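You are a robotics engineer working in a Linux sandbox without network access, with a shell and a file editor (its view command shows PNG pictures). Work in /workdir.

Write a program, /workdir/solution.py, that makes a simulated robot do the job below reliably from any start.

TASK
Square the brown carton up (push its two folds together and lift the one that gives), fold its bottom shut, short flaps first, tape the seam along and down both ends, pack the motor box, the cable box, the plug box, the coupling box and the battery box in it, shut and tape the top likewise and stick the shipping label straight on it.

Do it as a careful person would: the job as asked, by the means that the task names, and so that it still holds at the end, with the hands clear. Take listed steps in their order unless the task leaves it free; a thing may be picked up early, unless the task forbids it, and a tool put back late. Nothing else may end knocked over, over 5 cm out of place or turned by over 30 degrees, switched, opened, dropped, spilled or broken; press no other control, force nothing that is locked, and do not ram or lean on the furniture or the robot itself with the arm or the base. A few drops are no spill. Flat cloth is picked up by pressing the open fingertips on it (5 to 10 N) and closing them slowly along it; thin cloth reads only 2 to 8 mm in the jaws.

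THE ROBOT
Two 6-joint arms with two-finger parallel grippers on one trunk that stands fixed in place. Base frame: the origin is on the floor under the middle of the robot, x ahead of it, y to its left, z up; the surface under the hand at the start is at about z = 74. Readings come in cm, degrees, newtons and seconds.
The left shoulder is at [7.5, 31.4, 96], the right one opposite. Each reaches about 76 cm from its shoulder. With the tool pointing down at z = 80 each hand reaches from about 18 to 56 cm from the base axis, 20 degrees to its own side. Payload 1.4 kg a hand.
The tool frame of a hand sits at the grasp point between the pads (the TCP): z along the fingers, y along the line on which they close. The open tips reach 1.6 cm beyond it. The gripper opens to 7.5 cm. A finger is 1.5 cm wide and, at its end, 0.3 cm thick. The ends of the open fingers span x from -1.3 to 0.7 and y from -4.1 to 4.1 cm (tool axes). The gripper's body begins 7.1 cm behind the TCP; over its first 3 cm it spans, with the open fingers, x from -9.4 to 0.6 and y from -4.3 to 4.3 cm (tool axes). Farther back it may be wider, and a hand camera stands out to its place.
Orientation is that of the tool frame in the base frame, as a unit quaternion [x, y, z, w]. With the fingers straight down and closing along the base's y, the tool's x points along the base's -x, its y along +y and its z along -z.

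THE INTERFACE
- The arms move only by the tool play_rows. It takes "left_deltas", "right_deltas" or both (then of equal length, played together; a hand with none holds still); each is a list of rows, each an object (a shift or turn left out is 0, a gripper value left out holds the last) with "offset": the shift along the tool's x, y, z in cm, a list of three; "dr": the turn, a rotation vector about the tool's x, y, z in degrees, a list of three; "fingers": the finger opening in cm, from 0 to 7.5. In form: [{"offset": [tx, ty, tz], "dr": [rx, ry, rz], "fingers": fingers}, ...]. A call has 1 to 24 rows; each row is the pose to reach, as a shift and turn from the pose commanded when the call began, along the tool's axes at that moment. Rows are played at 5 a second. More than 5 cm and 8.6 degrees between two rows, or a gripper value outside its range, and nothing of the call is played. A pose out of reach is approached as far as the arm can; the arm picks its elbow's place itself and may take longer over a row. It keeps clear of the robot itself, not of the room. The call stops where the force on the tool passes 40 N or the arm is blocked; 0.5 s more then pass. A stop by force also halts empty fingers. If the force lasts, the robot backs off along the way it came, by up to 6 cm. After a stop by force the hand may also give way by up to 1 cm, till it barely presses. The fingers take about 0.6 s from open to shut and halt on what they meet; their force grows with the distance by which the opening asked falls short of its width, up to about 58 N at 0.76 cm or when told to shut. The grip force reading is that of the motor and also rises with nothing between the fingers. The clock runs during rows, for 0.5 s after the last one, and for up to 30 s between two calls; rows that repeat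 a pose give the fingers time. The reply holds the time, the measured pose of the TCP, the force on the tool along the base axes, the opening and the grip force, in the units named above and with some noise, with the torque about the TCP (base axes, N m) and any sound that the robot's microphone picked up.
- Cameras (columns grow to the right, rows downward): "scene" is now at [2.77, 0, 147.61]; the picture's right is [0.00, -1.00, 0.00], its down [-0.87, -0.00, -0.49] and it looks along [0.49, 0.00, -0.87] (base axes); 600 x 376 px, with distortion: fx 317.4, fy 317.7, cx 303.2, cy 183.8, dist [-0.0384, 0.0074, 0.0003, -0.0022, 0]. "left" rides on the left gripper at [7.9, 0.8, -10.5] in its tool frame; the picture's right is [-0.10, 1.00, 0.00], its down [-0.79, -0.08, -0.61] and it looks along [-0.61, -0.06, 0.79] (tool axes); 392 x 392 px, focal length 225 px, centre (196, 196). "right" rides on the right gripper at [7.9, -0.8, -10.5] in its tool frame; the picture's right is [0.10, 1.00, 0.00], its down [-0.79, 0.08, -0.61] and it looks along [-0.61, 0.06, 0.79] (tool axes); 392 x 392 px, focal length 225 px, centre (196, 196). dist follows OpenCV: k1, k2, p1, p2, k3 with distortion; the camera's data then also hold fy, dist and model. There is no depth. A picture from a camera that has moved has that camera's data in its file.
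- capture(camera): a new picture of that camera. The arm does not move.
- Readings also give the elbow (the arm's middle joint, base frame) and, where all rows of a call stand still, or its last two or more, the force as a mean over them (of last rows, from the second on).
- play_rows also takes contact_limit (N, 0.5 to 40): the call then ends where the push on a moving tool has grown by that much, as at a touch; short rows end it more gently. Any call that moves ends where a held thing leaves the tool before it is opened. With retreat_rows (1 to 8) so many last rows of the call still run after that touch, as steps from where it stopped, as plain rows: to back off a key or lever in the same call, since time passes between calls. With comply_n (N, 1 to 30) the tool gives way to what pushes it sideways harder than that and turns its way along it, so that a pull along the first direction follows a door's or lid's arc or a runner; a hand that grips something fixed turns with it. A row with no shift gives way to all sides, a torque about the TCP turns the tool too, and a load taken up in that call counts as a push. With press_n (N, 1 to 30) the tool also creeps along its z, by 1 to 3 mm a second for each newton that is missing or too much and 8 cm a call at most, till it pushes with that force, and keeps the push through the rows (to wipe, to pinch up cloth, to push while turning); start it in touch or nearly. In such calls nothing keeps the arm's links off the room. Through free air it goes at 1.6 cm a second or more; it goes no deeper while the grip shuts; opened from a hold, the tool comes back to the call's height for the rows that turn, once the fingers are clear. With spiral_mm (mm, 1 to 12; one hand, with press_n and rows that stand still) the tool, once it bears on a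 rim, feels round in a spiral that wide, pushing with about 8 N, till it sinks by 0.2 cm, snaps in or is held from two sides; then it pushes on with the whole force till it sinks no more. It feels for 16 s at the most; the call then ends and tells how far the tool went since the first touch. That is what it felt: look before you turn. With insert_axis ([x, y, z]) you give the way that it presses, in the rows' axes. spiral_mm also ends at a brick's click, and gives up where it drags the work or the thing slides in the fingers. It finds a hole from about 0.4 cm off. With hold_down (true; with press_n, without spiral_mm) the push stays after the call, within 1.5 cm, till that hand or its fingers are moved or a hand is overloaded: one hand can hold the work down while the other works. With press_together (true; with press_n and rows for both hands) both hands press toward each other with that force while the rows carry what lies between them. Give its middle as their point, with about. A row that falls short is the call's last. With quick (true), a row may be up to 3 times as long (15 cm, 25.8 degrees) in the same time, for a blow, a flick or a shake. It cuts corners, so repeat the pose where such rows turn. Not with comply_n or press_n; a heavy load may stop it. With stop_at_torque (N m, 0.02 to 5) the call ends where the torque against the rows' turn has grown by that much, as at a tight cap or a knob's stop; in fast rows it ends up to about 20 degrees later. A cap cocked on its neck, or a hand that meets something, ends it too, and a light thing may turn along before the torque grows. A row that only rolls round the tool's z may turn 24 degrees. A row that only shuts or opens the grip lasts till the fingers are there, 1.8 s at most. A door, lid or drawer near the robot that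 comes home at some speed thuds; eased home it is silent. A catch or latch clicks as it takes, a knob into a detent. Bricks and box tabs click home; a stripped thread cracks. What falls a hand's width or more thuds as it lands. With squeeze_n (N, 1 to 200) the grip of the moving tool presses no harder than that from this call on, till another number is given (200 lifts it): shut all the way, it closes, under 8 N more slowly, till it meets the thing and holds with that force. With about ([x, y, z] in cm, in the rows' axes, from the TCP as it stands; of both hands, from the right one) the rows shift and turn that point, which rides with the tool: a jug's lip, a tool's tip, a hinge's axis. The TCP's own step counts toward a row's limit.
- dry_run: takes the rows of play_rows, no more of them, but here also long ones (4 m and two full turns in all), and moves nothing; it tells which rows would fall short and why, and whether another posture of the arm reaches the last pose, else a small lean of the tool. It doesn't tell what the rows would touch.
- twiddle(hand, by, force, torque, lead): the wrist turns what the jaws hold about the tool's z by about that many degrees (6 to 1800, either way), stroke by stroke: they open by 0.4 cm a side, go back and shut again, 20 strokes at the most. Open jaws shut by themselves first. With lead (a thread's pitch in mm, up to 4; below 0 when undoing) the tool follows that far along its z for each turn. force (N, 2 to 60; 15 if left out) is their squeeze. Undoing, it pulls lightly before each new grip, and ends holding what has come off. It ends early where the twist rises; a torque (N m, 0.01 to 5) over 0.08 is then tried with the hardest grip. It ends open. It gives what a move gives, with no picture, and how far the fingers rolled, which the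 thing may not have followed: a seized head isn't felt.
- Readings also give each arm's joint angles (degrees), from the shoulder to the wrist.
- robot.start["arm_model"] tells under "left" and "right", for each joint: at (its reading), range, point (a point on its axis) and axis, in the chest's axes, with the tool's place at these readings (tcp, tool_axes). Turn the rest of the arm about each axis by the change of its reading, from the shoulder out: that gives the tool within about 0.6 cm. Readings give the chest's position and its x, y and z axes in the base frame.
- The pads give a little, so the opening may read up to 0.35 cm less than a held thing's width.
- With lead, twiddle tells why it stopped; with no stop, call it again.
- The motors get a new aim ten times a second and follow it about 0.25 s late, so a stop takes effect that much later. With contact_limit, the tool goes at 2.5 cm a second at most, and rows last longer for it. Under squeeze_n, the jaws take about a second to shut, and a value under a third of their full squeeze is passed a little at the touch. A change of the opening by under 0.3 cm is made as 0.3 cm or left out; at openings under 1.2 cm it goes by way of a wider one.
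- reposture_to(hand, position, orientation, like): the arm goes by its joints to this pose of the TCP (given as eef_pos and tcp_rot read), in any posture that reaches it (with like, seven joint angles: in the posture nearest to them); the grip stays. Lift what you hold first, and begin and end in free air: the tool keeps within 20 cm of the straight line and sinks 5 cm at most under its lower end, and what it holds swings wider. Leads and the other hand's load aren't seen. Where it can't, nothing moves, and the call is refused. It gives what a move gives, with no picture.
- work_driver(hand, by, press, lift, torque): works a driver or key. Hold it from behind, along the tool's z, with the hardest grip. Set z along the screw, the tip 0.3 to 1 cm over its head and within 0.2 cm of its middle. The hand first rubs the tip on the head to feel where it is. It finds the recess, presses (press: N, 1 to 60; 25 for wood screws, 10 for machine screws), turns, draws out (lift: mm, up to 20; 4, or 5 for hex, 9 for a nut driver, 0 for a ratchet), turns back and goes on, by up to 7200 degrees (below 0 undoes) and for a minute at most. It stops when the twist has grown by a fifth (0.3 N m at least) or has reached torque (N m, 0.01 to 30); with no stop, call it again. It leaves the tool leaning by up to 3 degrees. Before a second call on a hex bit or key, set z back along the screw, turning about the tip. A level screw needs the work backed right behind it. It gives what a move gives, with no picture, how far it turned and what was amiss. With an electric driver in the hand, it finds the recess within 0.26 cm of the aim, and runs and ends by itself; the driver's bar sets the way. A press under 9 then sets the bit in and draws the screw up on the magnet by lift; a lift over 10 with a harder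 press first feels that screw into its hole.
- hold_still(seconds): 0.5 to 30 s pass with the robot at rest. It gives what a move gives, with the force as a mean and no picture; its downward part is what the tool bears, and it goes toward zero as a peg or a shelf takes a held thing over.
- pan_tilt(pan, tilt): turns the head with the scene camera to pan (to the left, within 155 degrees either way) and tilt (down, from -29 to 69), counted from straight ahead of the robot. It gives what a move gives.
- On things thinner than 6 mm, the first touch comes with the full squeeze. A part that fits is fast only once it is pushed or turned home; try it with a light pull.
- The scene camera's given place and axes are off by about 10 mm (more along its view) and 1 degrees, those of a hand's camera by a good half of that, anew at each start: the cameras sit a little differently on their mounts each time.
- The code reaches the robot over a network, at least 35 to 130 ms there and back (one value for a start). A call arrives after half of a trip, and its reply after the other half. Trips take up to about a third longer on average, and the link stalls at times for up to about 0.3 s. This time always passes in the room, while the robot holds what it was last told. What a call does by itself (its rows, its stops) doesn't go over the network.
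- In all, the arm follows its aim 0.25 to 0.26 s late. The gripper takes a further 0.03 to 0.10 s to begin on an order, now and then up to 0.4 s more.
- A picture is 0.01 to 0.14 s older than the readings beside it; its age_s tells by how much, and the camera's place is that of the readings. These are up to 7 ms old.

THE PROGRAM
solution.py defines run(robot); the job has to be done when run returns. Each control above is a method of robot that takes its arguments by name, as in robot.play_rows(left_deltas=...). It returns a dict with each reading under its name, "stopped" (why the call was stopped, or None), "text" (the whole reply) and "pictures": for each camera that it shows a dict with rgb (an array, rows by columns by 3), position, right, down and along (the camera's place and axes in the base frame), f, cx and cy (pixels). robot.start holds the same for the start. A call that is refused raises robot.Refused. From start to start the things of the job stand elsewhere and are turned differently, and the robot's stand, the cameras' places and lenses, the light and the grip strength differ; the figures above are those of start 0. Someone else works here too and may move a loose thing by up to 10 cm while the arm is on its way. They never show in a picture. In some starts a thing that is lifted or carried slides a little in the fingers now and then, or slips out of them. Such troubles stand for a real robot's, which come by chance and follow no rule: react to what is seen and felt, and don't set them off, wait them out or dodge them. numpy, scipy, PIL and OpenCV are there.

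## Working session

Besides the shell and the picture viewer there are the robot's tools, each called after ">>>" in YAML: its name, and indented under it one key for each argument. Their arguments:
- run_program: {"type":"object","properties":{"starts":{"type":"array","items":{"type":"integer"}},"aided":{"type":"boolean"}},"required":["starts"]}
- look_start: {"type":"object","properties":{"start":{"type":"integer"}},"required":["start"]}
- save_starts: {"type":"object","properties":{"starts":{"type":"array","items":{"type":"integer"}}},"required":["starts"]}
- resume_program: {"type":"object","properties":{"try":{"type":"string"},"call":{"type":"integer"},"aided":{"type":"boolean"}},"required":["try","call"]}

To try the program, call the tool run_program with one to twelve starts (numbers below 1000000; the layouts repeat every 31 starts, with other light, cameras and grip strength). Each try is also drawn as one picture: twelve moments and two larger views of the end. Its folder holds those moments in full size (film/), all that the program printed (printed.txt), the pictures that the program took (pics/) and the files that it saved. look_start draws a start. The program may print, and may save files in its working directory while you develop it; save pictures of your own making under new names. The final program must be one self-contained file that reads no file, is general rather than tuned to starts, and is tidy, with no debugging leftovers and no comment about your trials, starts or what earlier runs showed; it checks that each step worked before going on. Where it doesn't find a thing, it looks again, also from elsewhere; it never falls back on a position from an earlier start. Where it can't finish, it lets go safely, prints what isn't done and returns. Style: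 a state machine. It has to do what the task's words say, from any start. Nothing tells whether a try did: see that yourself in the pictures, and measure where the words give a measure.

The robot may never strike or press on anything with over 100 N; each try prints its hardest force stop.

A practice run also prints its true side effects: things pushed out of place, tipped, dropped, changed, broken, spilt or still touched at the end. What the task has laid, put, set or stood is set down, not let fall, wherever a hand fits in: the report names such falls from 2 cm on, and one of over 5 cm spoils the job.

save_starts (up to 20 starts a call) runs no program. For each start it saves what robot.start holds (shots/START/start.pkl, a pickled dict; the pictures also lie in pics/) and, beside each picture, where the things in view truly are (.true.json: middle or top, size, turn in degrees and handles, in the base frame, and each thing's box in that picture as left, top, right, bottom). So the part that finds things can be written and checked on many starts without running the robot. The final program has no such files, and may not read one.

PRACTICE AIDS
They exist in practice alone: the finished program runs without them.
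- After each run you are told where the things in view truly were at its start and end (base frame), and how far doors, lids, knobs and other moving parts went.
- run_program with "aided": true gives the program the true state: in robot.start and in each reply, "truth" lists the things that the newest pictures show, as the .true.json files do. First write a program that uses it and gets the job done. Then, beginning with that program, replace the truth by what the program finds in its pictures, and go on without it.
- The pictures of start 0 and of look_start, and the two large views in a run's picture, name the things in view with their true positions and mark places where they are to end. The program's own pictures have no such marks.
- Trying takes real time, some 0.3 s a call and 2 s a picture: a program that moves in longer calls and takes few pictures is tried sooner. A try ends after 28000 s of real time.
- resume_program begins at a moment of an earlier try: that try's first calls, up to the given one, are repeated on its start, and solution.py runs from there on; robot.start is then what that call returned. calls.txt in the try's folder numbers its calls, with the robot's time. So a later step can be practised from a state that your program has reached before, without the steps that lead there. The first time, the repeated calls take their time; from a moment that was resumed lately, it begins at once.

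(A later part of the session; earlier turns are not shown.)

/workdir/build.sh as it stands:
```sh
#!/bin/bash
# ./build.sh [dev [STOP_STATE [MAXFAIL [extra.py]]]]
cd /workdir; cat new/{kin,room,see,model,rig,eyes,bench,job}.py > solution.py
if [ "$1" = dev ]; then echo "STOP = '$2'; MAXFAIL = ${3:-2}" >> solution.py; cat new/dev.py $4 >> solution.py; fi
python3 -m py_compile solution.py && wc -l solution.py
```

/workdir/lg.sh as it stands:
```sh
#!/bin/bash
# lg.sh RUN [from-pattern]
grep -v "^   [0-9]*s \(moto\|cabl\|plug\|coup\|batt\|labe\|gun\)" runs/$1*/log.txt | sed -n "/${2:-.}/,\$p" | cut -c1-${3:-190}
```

```bash
cd /workdir; ./lg.sh 105 . 260
```

```text
[182 t=278] square cpu1
   183s carton [35  5 15  1]  q0.99
   192 th2 lead [array([ 3.,  1., -0., -4., -3.,  2.]), array([ 4., -2., -1.,  2., -9.,  4.])] l [31.9 17.3 74. ] lag[ 0.1  0.3 -0.1] F[-1. 16.  7.] | r [ 42.2 -22.3  75.6] lag[ 0.   0.4 -0.2] F[  3. -12.  -4.]
   194 th12 lead [array([  4.,   1.,  -1.,  -7., -10.,   4.]), array([  7.,  -1.,   0.,   2., -21.,   7.])] l [32.  17.1 74.1] lag[ 0.1  0.1 -0. ] F[-4. 23.  7.] | r [ 42.1 -21.7  76.6] lag[0.  0.8 0.2] F[  7. -21.  -1.]
   196 th22 lead [array([  4.,   0.,  -1.,  -7., -11.,   4.]), array([  6.,   0.,   0.,   1., -21.,   7.])] l [32.  17.1 74.1] lag[ 0.2  0.1 -0. ] F[-4. 23.  6.] | r [ 42.  -20.9  79.5] lag[0.1 1.1 0.9] F[  6. -21.   4.]
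   198 th25 lead [array([ 2.,  1., -0., -4., -4.,  2.]), array([ 3., -1., -0.,  1., -9.,  4.])] l [31.9 17.2 74. ] lag[ 0.1  0.2 -0.1] F[-2. 12.  5.] | r [ 42.1 -21.   80.4] lag[0.3 0.6 0.3] F[  3. -12.  -0.]
   200 th35 lead [array([ 2.,  1.,  0., -3., -2.,  2.]), array([ 2., -1., -1.,  1., -6.,  3.])] l [31.9 17.2 74. ] lag[ 0.   0.2 -0.1] F[-0. 11.  5.] | r [ 41.8 -19.7  83. ] lag[0.3 0.6 0.3] F[ 3. -8. -1.]
   202 th46 lead [array([ 1.,  1.,  0., -2., -1.,  1.]), array([ 2., -1., -0.,  0., -4.,  2.])] l [31.9 17.3 73.9] lag[ 0.1  0.3 -0.2] F[-3.  8.  6.] | r [ 41.3 -17.7  85.6] lag[0.4 0.3 0.4] F[ 2. -6. -1.]
   207s carton [35  4 14 84] e[-0.5  0.   0. ] 0 tilt0 th84  q0.68
[208 t=317] turn_over cpu3
   209s carton [35  4 14 84] e[-0.5 -0.   0. ] 0 tilt0 th84  q0.69
   221s carton [ 44  -1 -42 113   1   2   3   2]  q0.80
[222 t=343] bottom_short cpu5
```

```bash
cd /workdir; cat exp/t2.py; ./build.sh dev bottom_short 1 exp/t2.py
```

```text
_clamp = Job.clamp
def clamp(job, rate, ways):
    _f = Rig.follow
    def follow(g, paths, **k):
        n = len(paths['left'])
        for a, b in ([(0, 3), (3, 4), (4, n - 1), (n - 1, n)] if n > 9 else [(0, n)]):
            kk = dict(k)
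            if 'push' in kk: kk['push'] = {h: p[a:b] for h, p in kk['push'].items()}
            _f(g, {h: p[a:b] for h, p in paths.items()}, **kk)
            job.eyes.capture('scene')
            F, th = true_carton(g.robot.truth)
            s = 'th%.0f ' % th
            if F is not None:
                s += ' '.join('%s' % apply(inv(F), apply(g.now[h], TIP + 0.55 * X)) for h in HANDS) + ' C%s z%s' % (F[:3, 3], (F[:3, 2] * 57.3).round())
            print('  ', g.robot.n, s, *[g.lag(h) for h in HANDS], *[vec(*g.robot.last[h + '_force']).round() for h in HANDS])
    Rig.follow = follow
    print('   clamp rate %.0f' % rate)
    try: _clamp(job, rate, ways)
    finally: Rig.follow = _f
Job.clamp = clamp
2012 solution.py
```

>>> resume_program:
  try: "105_start31"
  call: 208
  aided: true

```text
start 31: the program ran to its end; ended at 347 s after 24 calls; force stops 0; side effects: none; picture: runs/106_start31/film.png
truly, at the start (base frame, cm): brown carton middle [35.4, 5.1, 74.2], turned -76.0 degrees; motor box middle [27.3, 29.6, 76.1], turned 139.0 degrees; brown carton inside top [31.1, 4.0, 82.8], turned -76.0 degrees; cable box middle [40.1, 25.1, 75.8], turned -92.0 degrees; plug box middle [61.6, 6.8, 75.6], turned 144.0 degrees; coupling box middle [52.8, 30.6, 76.0], turned -119.0 degrees; battery box middle [55.6, 18.6, 75.3], turned 78.0 degrees; brown carton back bottom flap middle [30.5, -13.7, 75.2], turned to 0.0 degrees (shut 90.0, open 0.0); brown carton back wall middle [39.6, -11.4, 75.2], turned to 178.0 degrees (shut 90.0, open 0.0); brown carton left wall middle [34.5, 8.5, 74.9], turned to 2.0 degrees (shut 90.0, open 0.0); brown carton left top flap middle [43.3, 10.7, 74.9], turned to 0.0 degrees (shut 90.0, open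 0.0); brown carton front bottom flap middle [26.3, 2.8, 74.2], turned to 0.0 degrees (shut 90.0, open 0.0); brown carton left bottom flap middle [25.8, 6.3, 74.9], turned to 0.0 degrees (shut 90.0, open 0.0); brown carton front top flap middle [44.5, 7.4, 74.2], turned to 0.0 degrees (shut 90.0, open 0.0); brown carton back top flap middle [48.7, -9.0, 75.2], turned to 0.0 degrees (shut 90.0, open 0.0); red tape gun middle [50.1, -42.4, 76.9], turned 32.0 degrees
truly, at the end (base frame, cm): brown carton middle [34.6, -5.0, 87.6], turned -36.0 degrees; motor box middle [32.1, 37.6, 76.1], turned -163.0 degrees; brown carton inside top [39.7, 2.1, 92.1], turned -36.0 degrees; cable box middle [48.9, 42.5, 75.8], turned 166.0 degrees; plug box middle [33.3, 48.9, 75.6], turned -177.0 degrees; coupling box middle [52.8, 30.6, 76.0], turned -119.0 degrees; battery box middle [41.3, 28.8, 75.3], turned 89.0 degrees; shipping label middle [74.9, -43.0, 81.5], turned -65.0 degrees; red tape gun middle [38.0, -45.4, 76.9], turned 35.0 degrees
truly, parts that move: brown carton back bottom flap turns from 90 (shut) to 0 (open) degrees: 0 at the start, 0 to 0.1 on the way, 0.1 at the end; brown carton back wall turns from 90 (shut) to 0 (open) degrees: 178 at the start, 45 to 178 on the way, 118.7 at the end; brown carton left wall turns from 90 (shut) to 0 (open) degrees: 2 at the start, 2 to 135 on the way, 61.3 at the end; brown carton left top flap turns from 90 (shut) to 0 (open) degrees: 0 at the start, 0 to 0 on the way, 0 at the end; brown carton front bottom flap turns from 90 (shut) to 0 (open) degrees: 0 at the start, 0 to 0.3 on the way, 0.2 at the end; brown carton left bottom flap turns from 90 (shut) to 0 (open) degrees: 0 at the start, 0 to 1.4 on the way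, 1.4 at the end; brown carton front top flap turns from 90 (shut) to 0 (open) degrees: 0 at the start, 0 to 0.2 on the way, 0.2 at the end; brown carton back top flap turns from 90 (shut) to 0 (open) degrees: 0 at the start, 0 to 1.2 on the way, 1.2 at the end
209/318 turn_over; 232/347 bottom_short;
```

```bash
cd /workdir; ./lg.sh 106 . 260; ls runs/106*/pics | tail -20
```

```text
[209 t=318] turn_over cpu1
   210s carton [35  4 14 84] e[-0.5 -0.   0. ] 0 tilt0 th84  q0.70
   clamp rate 24
   214 th84 [14.2 -0.  -3.7] [-13.6  -0.1  -3.5] C[36.   3.4 82.8] z[56. 14.  0.] [-0.2  0.1 -0.1] [-0.2  0.1 -0.1] [2. 1. 3.] [ 1. -3.  2.]
   219 th84 [12.4  0.1 -3.8] [-12.3  -0.   -3.5] C[36.   3.5 82.8] z[56. 14.  0.] [-0.3 -0.1  0.1] [-0.1  0.  -0. ] [-8.  8.  2.] [ 3. -9.  3.]
   221 th60 [11.4  2.2 -7.6] [-6.5 -8.2 -7.6] C[37.6 -0.7 87.6] z[  0.   0. -57.] [-0.2 -2.1  1.2] [-0.7  2.   1.2] [-6.  1. -3.] [ 5. -1.  0.]
   223 th60 [11.5  2.  -6.4] [-6.4 -8.5 -6.2] C[37.6 -0.7 87.6] z[  0.   0. -57.] [-0.5 -2.2  1.3] [-1.   1.9  1.1] [0. 2. 3.] [ 1. -1.  3.]
   225 th61 [ 7.2  9.  -4.3] [-4.2 -8.1 -4. ] C[42.2 -1.1 87.6] z[ -0.  -0. -57.] [-0.3 -2.   1.4] [-1.2  2.3  1.1] [-8. -2. -1.] [-6.  0.  1.]
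   227 th61 [ 7.3  9.  -4.2] [-4.  -8.2 -4. ] C[42.3 -1.2 87.6] z[ -0.  -0. -57.] [-0.3 -2.   1.3] [-1.1  2.3  1.2] [-7. -1. -0.] [-5.  1.  1.]
   229 th61 [10.1 13.8 -3.3] [ -8.8 -12.8  -2.8] C[42.4 -1.2 87.6] z[  0.  -0. -57.] [ 0.2 -0.4  0.4] [ 0.1 -0.2  0. ] [-8. -1. -2.] [ 5.  2. -2.]
   231s carton [ 42  -1 -35 119   1   3   3   3]  q0.83
[232 t=347] bottom_short cpu5
247_scene.json
247_scene.png
249_scene.json
249_scene.png
251_scene.json
251_scene.png
256_scene.json
256_scene.png
258_scene.json
258_scene.png
260_scene.json
260_scene.png
262_scene.json
262_scene.png
264_scene.json
264_scene.png
266_scene.json
266_scene.png
268_scene.json
268_scene.png
```

```bash
cd /workdir; wc -l new/*.py; ls runs | tail -15
```

```text
   155 new/bench.py
   132 new/dev.py
   211 new/eyes.py
   658 new/job.py
   199 new/kin.py
    79 new/model.py
   254 new/rig.py
   125 new/room.py
   177 new/see.py
  1990 total
095_start31
095_start34
095_start38
095_start39
096_start38
097_start38
098_start38
099_start38
100_start38
101_start31
102_start38
103_start38
104_start31
105_start31
106_start31
```

```bash
cd /workdir; cat new/job.py
```

```text
def flap_path(C, flap, keys, angles, force, along=0):
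    """Poses and pushes that fold a flap through these angles.

    keys give, for some angles, the fingertips' distance from the hinge and their heading, lean and roll."""
    out, distance, hinge = FLAPS[flap]
    poses, pushes = [], []
    for angle in angles:
        r, heading, lean, roll = (np.interp(angle, [key[0] for key in keys], column) for column in np.array(keys).T[1:])
        face = out * cos(angle) + Z * sin(angle)
        p = out * distance + Z * hinge + r * (Z * cos(angle) - out * sin(angle)) + 0.25 * face + along * X
        poses.append(C @ tip(p, aim(heading, lean, roll)))
        pushes.append(-C[:3, :3] @ face * force * np.clip(angle / 20 + 0.15, 0, 1))
    return poses, pushes


def box_grip(size, lean, offset, heading=0):
    """The tool's pose in a box's frame."""
    depth = min(0.7 + 0.02 * lean, size[2] - 2.1)
    return pose(turn(Z, heading) @ vec(offset, 0, size[2] / 2 - depth), aim(heading, lean))


def box_grips(size, leans):
    """The grips that fit a box, each with its width."""
    return [(box_grip(size, lean, offset, 90 * k), size[1 - k % 2]) for k in range(4) if size[1 - k % 2] < 6.1
            for lean in leans for offset in {0, -max(size[k % 2] / 2 - 2.5, 0)}]


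def gun_grip(lean, along, depth, heading):
    """The tool's pose in the gun's frame, on the handle, with the fingers leaning toward the nose."""
    R = turn(Y, -lean) @ aim(heading, 0)
    return pose(vec(along, HANDLE[1], 0) + R[:, 2] * depth, R)


class Job:
    """The state machine. A state is a method that does one step, checks it and gives the next state."""
    STATES = {"calibrate": "measure the cameras and the arms", "survey": "find the things",
              "stage_gun": "lay the tape gun ready", "clear": "make room for the carton",
              "square": "square the carton up", "turn_over": "stand the carton bottom up",
              "bottom_short": "fold the bottom's short flaps", "bottom_long": "fold the bottom's long flaps", "tape_bottom": "tape the bottom",
              "turn_upright": "turn the carton upright", "pack": "pack the boxes",
              "top_short": "fold the top's short flaps", "top_long": "fold the top's long flaps", "tape_top": "tape the top",
              "label": "stick the label on", "return_gun": "put the tape gun back"}
    TRIES = 5

    # Where the carton is worked on (x, y, yaw).
    ACROSS, TAPING, PACKING, LABELLING = (42, 0, -90), (43.5, -3, -31), (43, 0, -33), (48, 3, 25)
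    CARRYING_GRIP, TAPING_GRIP = gun_grip(0, -6.5, 0.6, 0), gun_grip(15, -5.3, 1.2, 180)

    # Corner angle, push, share of the shift, right tip below its fold, left tip up its wall, and the hands' leans.
    SQUARING = [(7, 9, 0, 0, 0, 46, 0), (9, 20, 0, 0, 0, 46, 0), (17, 20, 0, 0, 0, 46, 0), (22, 9, 0, 0, 0, 46, 0), (32, 6, 0, 0, 0, 46, 0),
                (45, 4, 0, 0.5, 0, 46, 0), (60, 3, 0, 1.5, 0, 44, 0), (75, 3, 0, 2.5, 0, 40, 0), (80, 2, 0, 2.5, 1.5, 38, 0), (90, 2, 1, 2.5, 2, 40, 0),
                (105, 3, 1, 3, 4, 52, 10), (120, 3, 1, 3, 5, 62, 20), (137, 6, 1, 3, 6, 68, 25), (120, 1, 1, 3, 5, 62, 20), (100, 0, 1, 3, 5, 62, 10)]

    # A box's place in the carton (x, y), its tilt toward the middle as it goes in, and the lean and offset of its grip.
    SLOTS = {"motor": (-3.6, 4.9, 17, 8, 4.1), "cable": (-4.7, -4.4, 15, 4, 3.6), "plug": (7.3, 5.1, 20, 33, -1.3),
             "coupling": (3.7, -3.5, 13, 20, 0), "battery": (8.4, -4.3, 20, 39, -0.7)}

    def __init__(self, robot):
        self.bench = Bench(robot)
        self.rig, self.eyes, self.room = self.bench.rig, self.bench.eyes, self.bench.room
        self.gun_home = self.gun_ready = None
        self.packed = []
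        self.state, self.failures = "calibrate", collections.Counter()

    def run(self):
        while self.state != "done":
            self.step()
            if self.failures[self.state] >= self.TRIES:
                names = list(self.STATES)
                print("Not done:", "; ".join(self.STATES[name] for name in names[names.index(self.state):]))
                return
        print("The carton is packed, taped and labelled.")

    def step(self):
        try:
            if self.bench.hold:
                self.bench.let_go()
            self.state = getattr(self, self.state)()
        except Trouble as trouble:
            print("Could not %s: %s." % (self.STATES[self.state], trouble))
            self.failures[self.state] += 1
            for _ in range(3):
                with contextlib.suppress(Trouble):
                    self.bench.let_go()
                    break

    # Making ready

    def calibrate(self):
        self.room.things["unknown"] = [block(pose((60, 0, TABLE + 4)), (90, 130, 8)), block(pose((80, 0, TABLE + 16)), (28, 130, 32))]
        self.rig.park()
        self.bench.note_carton(self.eyes.calibrate(), "lying")
        return "survey"

    def survey(self):
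        self.room.things["board"] = self.eyes.surroundings(self.eyes.capture("scene"))
        self.bench.look("gun", "label", *BOXES)
        del self.room.things["unknown"]
        return "stage_gun"

    def site(self):
        """Balls that cover the room which the carton and the hands need until the carton stands."""
        F = flat(*self.bench.carton[:3])
        balls = [[(*apply(F, (x, y, 2)), 2.5) for x in np.linspace(-13, 13, 8) for y in np.linspace(-29, 14, 13)], [(*self.PACKING[:2], TABLE, 19)]]
        for h, poses in self.squaring()[0].items():
            centres, radii = self.room.balls(h, np.array([self.rig.solve(h, T) for T in poses]), 0)
            balls += [np.column_stack([row, radii + 0.7]) for row in centres]
        return np.vstack(balls)

    def elbow_room(self, name, T, site):
        """The gap from a thing at T to the site, and its least gap to another thing or the table's edge."""
        blocks = self.bench.blocks(name, T)
        points = corners(blocks[:1] if name == "gun" else blocks)[0]
        balls = GUN_BALLS if name == "gun" else box_balls(self.eyes.size[name])
        others = leeway(placed(T, balls), self.room.blocks(("table", "trunk", "carton", name)))
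        return leeway(site, blocks), min(others, min(map(self.eyes.inside_table, points)) + 2)

    def stage_gun(self):
        """Turn the gun so that the right hand can take it as it must for taping."""
        bench = self.bench
        bench.look("gun", "carton")
        site = self.site()

        def merit(G):
            free, apart = self.elbow_room("gun", G, site)
            if min(free, apart) < 0:
                return min(free, apart) - 200
            poses = [back(G @ grip, way) for grip in (self.CARRYING_GRIP, self.TAPING_GRIP) for way in (0, 7)]
            return self.rig.rate("right", poses, 5.5, ["gun"]) + 3 * min(free, 2) + 3 * min(apart, 4)
        self.gun_ready = max((flat(x, y, yaw, GUN_HEIGHT) for x in range(28, 53, 3) for y in range(-55, -30, 3) for yaw in range(35, 80, 10)), key=merit)
        bench.pick("right", "gun", self.CARRYING_GRIP, 2.1, 200)
        if self.gun_home is None:
            self.gun_home = bench.hold[3]
        bench.put(self.gun_ready)
        bench.look("gun")
        if np.any(np.array(gap(bench.place["gun"], self.gun_ready)) > (3, 12)):
            raise Trouble("the gun does not lie as it was put")
        return "clear"

    def clear(self):
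        """Move the boxes that lie where the carton is made, or that it would cut off from the left arm."""
        bench = self.bench
        bench.look("carton")
        site = self.site()
        needed = [name for name in BOXES if self.elbow_room(name, bench.place[name], site)[0] < 0]
        far = [name for name in BOXES if self.distance(name) > 55 or bench.place[name][1, 3] < 22]
        if self.rearrange({*needed, *far}, BOXES, site):
            self.failures["clear"] += 0.2
            return "clear"
        if needed:
            raise Trouble("the %s box cannot be got at" % needed[0])
        return "square"

    def distance(self, name):
        return np.linalg.norm((self.bench.place[name][:3, 3] - self.rig.arm["left"].base)[:2])

    def rearrange(self, astray, loose, site):
        """Move one of the boxes astray, or a loose one that lies in the hand's lane to them. Tells whether there was a way to."""
        place, lanes, drawings = self.bench.place, {}, {}
        for name in sorted(astray, key=self.distance):
            grips = self.grips(name, [name]) or self.grips(name, BOXES)
            if grips:
                lanes[name] = self.lane([back(place[name] @ grips[0][0], way) for way in (0, 3.5, 7)], 7.5)
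            elif drawing := self.drawing(name):
                path, route = drawings[name] = drawing
                lanes[name] = np.vstack([self.lane(path, 0)] + [placed(B, box_balls(self.eyes.size[name]), 1.2) for B in route[1:]])
        for name in sorted(loose, key=self.distance):
            others = [lane for other, lane in lanes.items() if other != name]
            if name in astray or any(self.elbow_room(name, place[name], lane)[0] < 0 for lane in others):
                if self.restage(name, np.vstack([site] + others)):
                    return True
        for name, (path, route) in drawings.items():
            if leeway(lanes[name], self.room.blocks(("table", "trunk", "carton", name))) > -0.9:
                self.draw_in(name, path, route[-1])
                return True
        return any(self.restage(name, site) for name in sorted(astray, key=self.distance))

    def lane(self, path, opening):
        centres, radii = self.room.balls("left", np.array([self.rig.solve("left", T) for T in path]), opening)
        return np.vstack([np.column_stack([row, radii + 1]) for row in centres])

    def packing_grip(self, name, B):
        """How well a box at B can be taken as it must be for its slot when its turn comes, and its frame the better way round."""
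        size, gone = self.eyes.size[name], list(BOXES)[:list(BOXES).index(name) + 1]
        grip = box_grip(size, *self.SLOTS[name][3:])
        frames = [B @ flat(0, 0, yaw, 0) for yaw in (0, 180)]
        rates = [self.rig.rate("left", [F @ grip, back(F @ grip, 7)], min(size[1] + 3.3, 7.5), gone) for F in frames]
        return max(rates), frames[int(np.argmax(rates))], grip

    def rate_grip(self, B, grip, width, skip):
        T = B @ grip
        return self.rig.rate("left", [T, back(T, 7), up(back(T, 2), 3)], min(width + 3.3, 7.5), skip)

    def spare_reach(self, name, B):
        return max(self.rig.arm["left"].ik(B @ grip)[1] for grip, _ in box_grips(self.eyes.size[name], (15, 30, 40)))

    def grips(self, name, skip):
        """The grips with which a box can be taken where it lies, each with its width, the best first."""
        grips = box_grips(self.eyes.size[name], (-30, -15, 0, 15, 30, 40, 45))
        rated = [(self.rate_grip(self.bench.place[name], *grip, skip), grip) for grip in grips]
        return [grip for rate, grip in sorted(rated, key=lambda r: 2 * np.linalg.norm(r[1][0][:2, 3]) - r[0]) if rate > 5]

    def restage(self, name, site):
        """Set a box down where it is out of the way and can be taken for packing. Tells whether there was a way to."""
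        bench, base = self.bench, self.rig.arm["left"].base
        grips, spots = self.grips(name, [name])[:6], []
        for r, angle, yaw in itertools.product(range(21, 55, 3), range(-8, 66, 6), range(-60, 91, 30)) if grips else ():
            S = box_pose((*(base + turn(Z, angle) @ (r * X))[:2], angle + yaw), self.eyes.size[name])
            free, apart = self.elbow_room(name, S, site)
            if free > 1.2 and apart > 1.5 and S[1, 3] > 24:
                rate = self.packing_grip(name, S)[0]
                spots.append((min(rate, 20) / 3 + min(apart, 5) + 0.5 * min(free, 3) - abs(yaw) / 45 - gap(bench.place[name], S)[0] / 25, rate, S))
        for _, rate, S in sorted(spots, key=lambda spot: -spot[0]):
            for (grip, width), yaw in itertools.product(grips, (0, 180)) if rate > 8 else ():
                if self.rate_grip(S @ flat(0, 0, yaw, 0), grip, width, [name]) > 8:
                    bench.pick("left", name, grip, width, 35)
                    bench.regauge((3, 25))
                    bench.put(S @ flat(0, 0, yaw, 0))
                    return True
        return False

    def route(self, name, veer, steps):
        """The poses of a box that is drawn toward the left arm, veering for the first steps, till it can be gripped or meets the carton."""
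        route, points = [self.bench.place[name]], box_balls(self.eyes.size[name])[:, :3]
        least = min(distances(apply(route[0], points), self.room.things["carton"]).min() - 0.1, 1.3)
        while len(route) < 3 or len(route) < 14 and self.spare_reach(name, route[-1]) < 16:
            heading = bearing(route[-1][:3, 3] - self.rig.arm["left"].base) + veer * (len(route) <= steps)
            B = pose(turn(Z, heading) @ X * -2) @ route[-1]
            if distances(apply(B, points), self.room.things["carton"]).min() < least:
                break
            route.append(B)
        return route

    def drawing(self, name):
        """How a finger hooked over its far edge draws a box nearer: the hand's poses and the box's."""
        rig, size = self.rig, self.eyes.size[name]
        routes = [(self.route(name, veer, steps), veer) for veer, steps in [(0, 0), *itertools.product((-20, -40, -55), (2, 4, 7, 13))]]
        route, veer = max(routes, key=lambda r: min(self.spare_reach(name, r[0][-1]), 16) - len(r[0]) + r[1] / 30)
        B = route[0]

        def hook(off, aside, lean, roll):
            heading = bearing(B[:3, 3] - rig.arm["left"].base) + off
            d = turn(Z, heading) @ X
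            start, run = aside * np.cross(Z, d) @ B[:3, :2], d @ B[:3, :2]
            edge = ((vec(*size[:2]) / 2 - start * np.sign(run)) / (np.abs(run) + 1e-6)).min()
            p = aside * np.cross(Z, d) + d * (edge + 0.7) + Z * (size[2] / 2 - 0.7 * cos(lean) / sin(lean))
            points = [B[:3, 3] + 3 * Z - d, B[:3, 3] + Z] + [T[:3, 3] for T in route] + [route[-1][:3, 3] + 4 * Z]
            path = [tip(p + point, aim(heading, lean, roll)) for point in points]
            rates = [min(rig.rate("left", path, 0, skip), 14) for skip in (BOXES, [name])]
            return rates[0] > 2, rates[0] + 0.3 * rates[1] - 2 * abs(aside) - lean / 5 - abs(off - veer / 2) / 10, path
        hands = [(45, 0), *itertools.product((55, 62, 68), (90, -90))]
        fit, _, path = max((hook(off, aside, *hand) for off in (0, -15, 15, -30) for aside in (0, -1, 1, -1.8, 1.8) for hand in hands),
                           key=lambda hook: hook[:2])
        return (path, route) if fit and len(route) > 1 else None

    def draw_in(self, name, path, goal):
        bench, rig = self.bench, self.rig
        before = bench.place[name]
        rig.reach({"left": path[0]}, {"left": 0})
        bench.confirm("left", name)
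        path = [bench.place[name] @ inv(before) @ T for T in path]
        rig.follow({"left": path[1:2]})
< truncated lines 265-375 >
....5, 1)]
        self.clamp(*self.clamping(half, rise + [(p, *stop[1:]) for p in [vec(*arc[0][:2], top[2]), *arc, stop[0]]]))

    def move_carton(self, place):
        """Bring the standing carton to its place, held by its long or its short walls as the arms can, and give its frame."""
        bench = self.bench

        def plan(C, E, half, line, share):
            frames = [C] + [up(blend(C, E, t), 0.4) for t in np.linspace(0, 1, 5)] + [E]
            clamping = self.clamping(half, [(apply(F, 2 * Z), F[:3, :3] @ line, 0) for F in frames])
            return clamping[0] + 30 * share * (clamping[0] > 0), clamping, E
        for _ in range(5):
            C, D = bench.look("carton"), standing(place, bench.stance)
            if np.all(np.array(gap(C, D)) < (1.5, 5)):
                return C
            _, clamping, E = max((plan(C, blend(C, D, share), *hold, share) for share in (1, 0.75, 0.5) for hold in ((8.9, Y), (12.3, -X))), key=first)
            self.clamp(*clamping)
            bench.note_carton((*E[:2, 3], bearing(E[:3, 0]), *bench.carton[3:]))
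        raise Trouble("the carton does not come to its place")

    def turn_over(self):
        bench = self.bench
        C = bench.look("carton")
        self.swing(12.4, (apply(C, -2.9 * Z), C[:3, 0], 0), (vec(*self.ACROSS[:2], MIDDLE["bottom up"] + 2.9), Y, 0), 8.7, 0)
        bench.note_carton((*self.ACROSS, 95, *OPEN), "bottom up")
        bench.look("carton")
        return "bottom_short"

    def fold(self, C, work, angles, force):
        """Lead flaps through these angles; work gives each hand's flap, its keys and the place along it."""
        paths = {h: flap_path(C, flap, keys, angles, force, along) for h, (flap, keys, along) in work.items()}
        self.rig.follow({h: path[0] for h, path in paths.items()}, step=1.1 if force else 2, push={h: path[1] for h, path in paths.items()})

    def before_flaps(self, C, work):
        """Bring the fingers to the outside of standing flaps."""
        goals = {h: pose(3 * C[:3, :3] @ FLAPS[flap][0]) @ flap_path(C, flap, keys, [-3], 0, along)[0][0] for h, (flap, keys, along) in work.items()}
        self.bench.approach(goals, dict.fromkeys(work, 0))

    def check_folded(self, work, most=2.5):
        for h, (flap, _, _) in work.items():
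            if np.linalg.norm(self.rig.lag(h)) > most:
                raise Trouble("the %s flap does not give" % flap)

    def crease(self, C, work, angle, force, rest):
        """Fold two flaps that face each other to this angle, hold them so that the creases set, and let them come back to rest."""
        self.before_flaps(C, work)
        self.fold(C, work, np.linspace(-3, angle, 12), force)
        self.check_folded(work)
        self.rig.wait(4)
        self.leave_flaps(C, work, angle, rest)

    def leave_flaps(self, C, work, angle, rest):
        self.fold(C, work, np.linspace(angle, rest - 25, 5), 0)
        self.rig.follow({h: [up(back(self.rig.aimed(h), 3), 1.5)] for h in work})
        self.bench.note_flaps(**{flap: rest for flap, _, _ in work.values()})

    def bottom_short(self):
        """The fingers begin with their backs, which grip: between their slippery ends the carton would fold up again."""
        C = self.move_carton(self.ACROSS)
        keys = np.array([(0, 7.3, 36, 50, -41), (20, 7.3, 48, 36, -23), (40, 7, 67, 26, 0), (95, 5.5, 0, 33, 0), (150, 5.5, 0, 15, 0)])
        self.crease(C, {"left": ("near", keys, 0), "right": ("far", keys * (1, 1, -1, 1, -1) + (0, 0, 180, 0, 0), 0)}, 154, 3, 92)
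        return "bottom_long"

    def bottom_long(self):
        C = self.move_carton(self.TAPING)
        work = {h: (h, [(0, 7, heading, 60, 0), (90, 7, heading, 42, 0)], 0) for h, heading in (("left", -50), ("right", 90))}
        self.crease(C, work, 92, 5, 54)
        return "tape_bottom"

    def tape(self):
        """Run the gun up the far end, along the seam and down the near end, while the left hand holds the flaps and the carton."""
        bench, rig = self.bench, self.rig
        self.move_carton(self.TAPING)
        bench.look("gun")
        bench.pick("right", "gun", self.TAPING_GRIP, 2.1, 200)
        top, drift = up(bench.frame(), LID), np.zeros(3)

        def gun_at(x, z, pitch):
            R = np.column_stack([vec(-cos(pitch), 0, -sin(pitch)), vec(sin(pitch), 0, -cos(pitch)), -Y])
            return top @ pose(vec(x, 0, z) - drift - R @ ROLLER, R) @ bench.hold[2]

        def roll(*keys):
            """A key gives the roller's place along the seam and over the top, the gun's pitch, and the push along and up. Gives the height reached."""
            rig.follow({"right": [gun_at(*key[:3]) for key in keys]}, step=1, deg=3,
                       push={"right": [top[:3, :3] @ vec(key[3], 0, key[4]) for key in keys]})
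            _, aside, height = apply(inv(top) @ rig.now["right"], rig.point["right"])
            drift[1] = np.clip(drift[1] + 0.6 * aside, -1, 1)
            return height

        def left_at(x, y, z, heading, lean):
            return top @ tip((x, y, z), aim(heading, lean))
        bench.approach({"right": gun_at(17, -4, 92), "left": left_at(-7, 0, 8, 0, 35)}, {"left": 7.5})
        bench.regauge((1.5, 10))
        rig.follow({"left": [left_at(-7, 0, z, 0, 35) for z in (4, 0.1, 0)]}, step=1, push={"left": [NONE, -8 * Z, -14 * Z]})
        if rig.lag("left")[2] > 1.5:
            raise Trouble("the flaps do not lie flat")
        bench.note_flaps(**dict(zip(FLAPS, SHUT)))
        roll((15, -5.3, 92, 0, 0))
        rig.settle("right")
        roll((13.6, -5.3, 92, 0, 0), (13.5, -5.3, 92, -7, 0), (13.5, -1.7, 92, -7, 0.7))
        roll((13.5, -1.5, 92, -1.5, 0.7), (13.4, 1.2, 93, -1, 0.7), (12, 1.6, 95, -0.5, 0))
        if abs(roll((11.7, 1.15, 96, -0.5, -7), (8, 1.15, 100, -1, -8), (2, 1.15, 100, -1, -8)) - 1.15) > 1.5:
            raise Trouble("the roller does not run on the seam")
        rig.follow({"left": [left_at(-7, y, z, 0, 35) for y, z in ((0, 0), (0, 5), (14, 7))]}, step=2, fingers={"left": 7.5})
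        roll((-4, 1.15, 120, -1, -8))
        roll((-10.5, 1.15, 148, -1, -7))
        rig.travel({"left": left_at(3, 9, 4, -65, 62)}, {"left": 0})
        rig.follow({"left": [left_at(1, 3, z, -65, 62) for z in (1.5, 0.2, 0)]}, step=1, push={"left": [NONE, NONE, -14 * Z]})
        roll((-11.5, 1.15, 150, -1, -6))
        if not any(roll((-13, 0.8, 150, -0.7 * pull, -3)) < 0.6 for pull in range(1, 7)):
            raise Trouble("the roller does not come over the edge")
        roll((-13.7, -1.2, 150, 0.5, -1), (-13.5, -1.6, 150, 7, -0.5))
        roll((-13.5, -5.1, 150, 8, -0.7))
        roll((-13.5, -5.1, 150, 0, 0), (-17, -5, 146, 0, 0), (-23, -4, 128, 0, 0))
        rig.follow({"left": [left_at(1, 3, 0, -65, 62), left_at(3, 9, 5, -65, 62)]})
        rig.park("left")
        bench.put(self.gun_ready)
        self.check_tape()

    def check_tape(self):
        bench, eyes = self.bench, self.eyes
        top = up(bench.look("carton"), LID)
        if min(bench.carton[4::2]) < 78 or not eyes.taped(eyes.capture("scene"), apply(top, np.outer(range(-10, 11, 2), X)), top[:3, 1]):
            raise Trouble("the tape does not hold the whole seam")
        for hand, end in (("left", "near"), ("right", "far")):
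            out, distance, _ = FLAPS[end]
            points = apply(top, [out * (distance + 0.2) - depth * Z for depth in (1.3, 2.5, 3.7)])
            if not any(eyes.taped(pic, points, top[:3, 1]) for pic in eyes.views(hand, points[1], 3, top[:3, :3] @ out)):
                raise Trouble("there is no tape down the %s end" % end)

    def tape_bottom(self):
        self.tape()
        return "turn_upright"

    def turn_upright(self):
        bench = self.bench
        C = bench.look("carton")
        D = standing(self.PACKING, "upright")
        self.swing(8.9, (apply(C, (-2.6, 0, -3.2)), C[:3, 1], 0), (apply(D, (2.6, 0, 3.2)), D[:3, 1], 30), 14.8, 3)
        bench.note_carton((*self.PACKING, 90, *OPEN), "upright")
        bench.look("carton")
        return "pack"

    # Packing and closing

    def way_in(self, slot, grip, opening):
        """Poses of the hand, from over the carton down to a slot, that keep it and the box clear of walls and flaps."""
        arm, C = self.rig.arm["left"], self.bench.frame()
        gaps = self.rig.gauge("left", opening)
        moves = list(itertools.product((-1.5, 0, 1.5), (-1.5, 0, 1.5), (-8, -4, 0, 4), (-5, 0, 5)))
        path = [up(slot @ grip, 2.5), up(slot @ grip, 5)]
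        for _ in range(6):
            T = path[-1]
            poses = [pose(T[:3, 3] + C[:3, :3] @ vec(x, y, 2.8), turn(C[:3, 1], pitch) @ turn(C[:3, 0], side) @ T[:3, :3]) for x, y, pitch, side in moves]
            Q, margins = zip(*(arm.ik(T) for T in poses))
            merit = np.minimum(np.minimum(gaps(np.array(Q)).min((1, 2)), np.array(margins) / 6), 2.5) - np.abs(moves) @ (0.03, 0.03, 0.01, 0.01)
            path.append(poses[int(np.argmax(merit))])
        return path[::-1]

    def pack(self):
        """Put the next box in."""
        bench, rig = self.bench, self.rig
        name = next(name for name in BOXES if name not in self.packed)
        C = self.move_carton(self.PACKING)
        if name not in bench.seen:
            bench.look(name)
        if np.all(np.abs(apply(inv(C), bench.place[name][:3, 3])[:2]) < (12, 8.5)):
            return self.note_packed(name, bench.place.pop(name))
        rate, bench.place[name], grip = self.packing_grip(name, bench.place[name])
        if rate < 6:
            if not self.rearrange([name], BOXES.keys() - self.packed, np.array([(*self.PACKING[:2], TABLE, 21)])):
                raise Trouble("the %s box cannot be got at" % name)
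            self.failures["pack"] += 0.2
            return "pack"
        size, (x, y, tilt, _, _) = self.eyes.size[name], self.SLOTS[name]
        edge = vec(0, -np.sign(y) * size[1] / 2, -size[2] / 2)
        slot = pose((x, y + edge[1], FLOOR), turn(X, tilt * np.sign(y))) @ pose(-edge)
        bench.pick("left", name, grip, size[1], 35)
        bench.approach({"left": self.way_in(C @ slot, grip, size[1])[0]}, {})
        path = self.way_in(C @ slot, bench.regauge((1.2, 9)), size[1])
        try:
            rig.follow({"left": path[:-1]})
            rig.settle("left")
            bench.lower(C @ slot)
        finally:
            rig.follow({"left": [T for T in path[::-1] if T[2, 3] > rig.now["left"][2, 3]] or path[:1]}, step=2)
        return self.note_packed(name, C @ pose((x, y, FLOOR + size[2] / 2)))

    def note_packed(self, name, B):
        self.packed.append(name)
        self.room.things[name] = [block(B, self.eyes.size[name])]
        return "pack" if len(self.packed) < len(BOXES) else "top_short"

    def top_short(self):
        C = self.move_carton(self.PACKING)
        work = {"left": ("near", [(0, 6.5, 0, 60, 0), (80, 6, 0, 45, 0), (118, 6, 0, 35, 0)], 0),
                "right": ("far", [(0, 7, 105, 40, 90), (60, 6, 105, 20, 90), (118, 6, 105, 10, 90)], 0)}
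        self.crease(C, work, 116, 3.5, 69)
        return "top_long"

    def top_long(self):
        """The left hand holds both short flaps down, with its fingertips and its camera's housing, till the right flap lies over them."""
        bench, rig = self.bench, self.rig
        C = bench.look("carton")
        right, left = ({h: (h, [(0, 7.5, heading, 65, 0), (90, 7, heading, 45, 0)], along)} for h, heading, along in (("right", 90, 5), ("left", -50, -1)))

        def brace(z, y=3.6):
            return C @ tip((7.8, y, z), aim(0, 49, 5))
        bench.approach({"left": brace(12.7)}, {"left": 0})
        rig.carry("left", point=vec(3, 0, -3))
        rig.follow({"left": [brace(8.7)]}, step=1)
        rig.settle("left")
        rig.follow({"left": [brace(4.7), brace(2.5), brace(2.5)]}, step=1, push={"left": [-3 * Z, -9 * Z, -13 * Z]})
        self.before_flaps(C, right)
        self.fold(C, right, (-3, 8, 20, 35, 48, 60), 7.5)
        self.check_folded(right)
        rig.follow({"left": [brace(3.7), brace(8.7), brace(14.7, 6.6)]})
        rig.carry("left")
        self.fold(C, right, (70, 80, 90), 7)
        rig.press({"right": -12 * Z})
        bench.note_flaps(right=90, far=90, near=90)
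        self.before_flaps(C, left)
        self.fold(C, left, (-3, 8, 20, 35, 50, 65, 80, 91), 7.5)
        self.check_folded(left)
        rig.press(dict.fromkeys(HANDS, -10 * Z))
        rig.wait(3)
        self.leave_flaps(C, {**left, **right}, 91, 52)
        return "tape_top"

    def tape_top(self):
        self.tape()
        return "label"

    def label(self):
        """Draw the label off its feeder by its free end, lay it beside the seam and rub it down."""
        bench, rig = self.bench, self.rig
        self.move_carton(self.LABELLING)
        top = bench.look("carton", "label") @ pose((0, -3.7, LID))

        def grip(heading, roll):
            return tip((-3.9, 0, -0.6), aim(heading, 68, roll))

        def laying(heading, roll):
            return [top @ tip((x, 0, z), aim(heading, 72, roll)) for x, z in ((-3, 9), (-3, 4.5), (-3.6, 2.5), (-3.9, 0.8), (-6, 1), (-9, 1.5), (-9, 4))]

        def taking(*hold):
            return [bench.place["label"] @ pose((-way, 0, 0.8 * rise)) @ grip(*hold) for way, rise in ((5, 1), (0, 0), (2, 2), (8, 8))]

        def rubbing(x, y, z):
            return top @ tip((x, y, z), aim(-90, 42))
        hold = max(itertools.product(range(-20, 25, 5), (-90, 90)),
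                   key=lambda hold: rig.rate("right", taking(*hold) + laying(*hold), 0, ["label", "carton"]) - 0.5 * abs(hold[0]))
        bench.pick("right", "label", grip(*hold), 0, 200, vec(-5, 0, 0.8))
        rig.follow({"right": taking(*hold)[2:]}, step=1)
        rig.carry("right", [(0, 0, z, 4) for z in (4, 8)])
        path = laying(*hold)
        bench.approach({"right": path[0]}, {})
        rig.follow({"right": path[1:4]}, step=0.7)
        rig.carry("right")
        rig.travel({"left": rubbing(4.5, 0, 4)}, {"left": 0})
        rig.follow({"left": [rubbing(4.5, 0, 0.5), rubbing(4.5, 0, 0), rubbing(0.5, 0, 0)]}, step=1, push={"left": [NONE, -6 * Z, -6 * Z]})
        rig.grip("right", 1.2)
        rig.follow({"right": path[4:]}, step=0.8)
        rig.follow({"left": [rubbing(0.5, 0, 0), rubbing(0.5, 0, 3)]})
        rig.park("right")
        for y in (0, -2.6, 2.6):
            for end in (-5, 5):
                rig.follow({"left": [rubbing(0, y, 1.5), rubbing(0, y, 0), rubbing(end, y, 0), rubbing(end, y, 1.5)]}, push={"left": [NONE, -5 * Z, -5 * Z, NONE]})
        bench.look("carton")
        return "return_gun"

    def return_gun(self):
        bench = self.bench
        bench.look("gun")
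        bench.pick("right", "gun", self.CARRYING_GRIP, 2.1, 200)
        bench.put(self.gun_home)
        bench.look("gun")
        if np.any(np.array(gap(bench.place["gun"], self.gun_home)) > (2.5, 15)):
            raise Trouble("the gun does not lie where it was found")
        return "done"


def run(robot):
    Job(robot).run()
```

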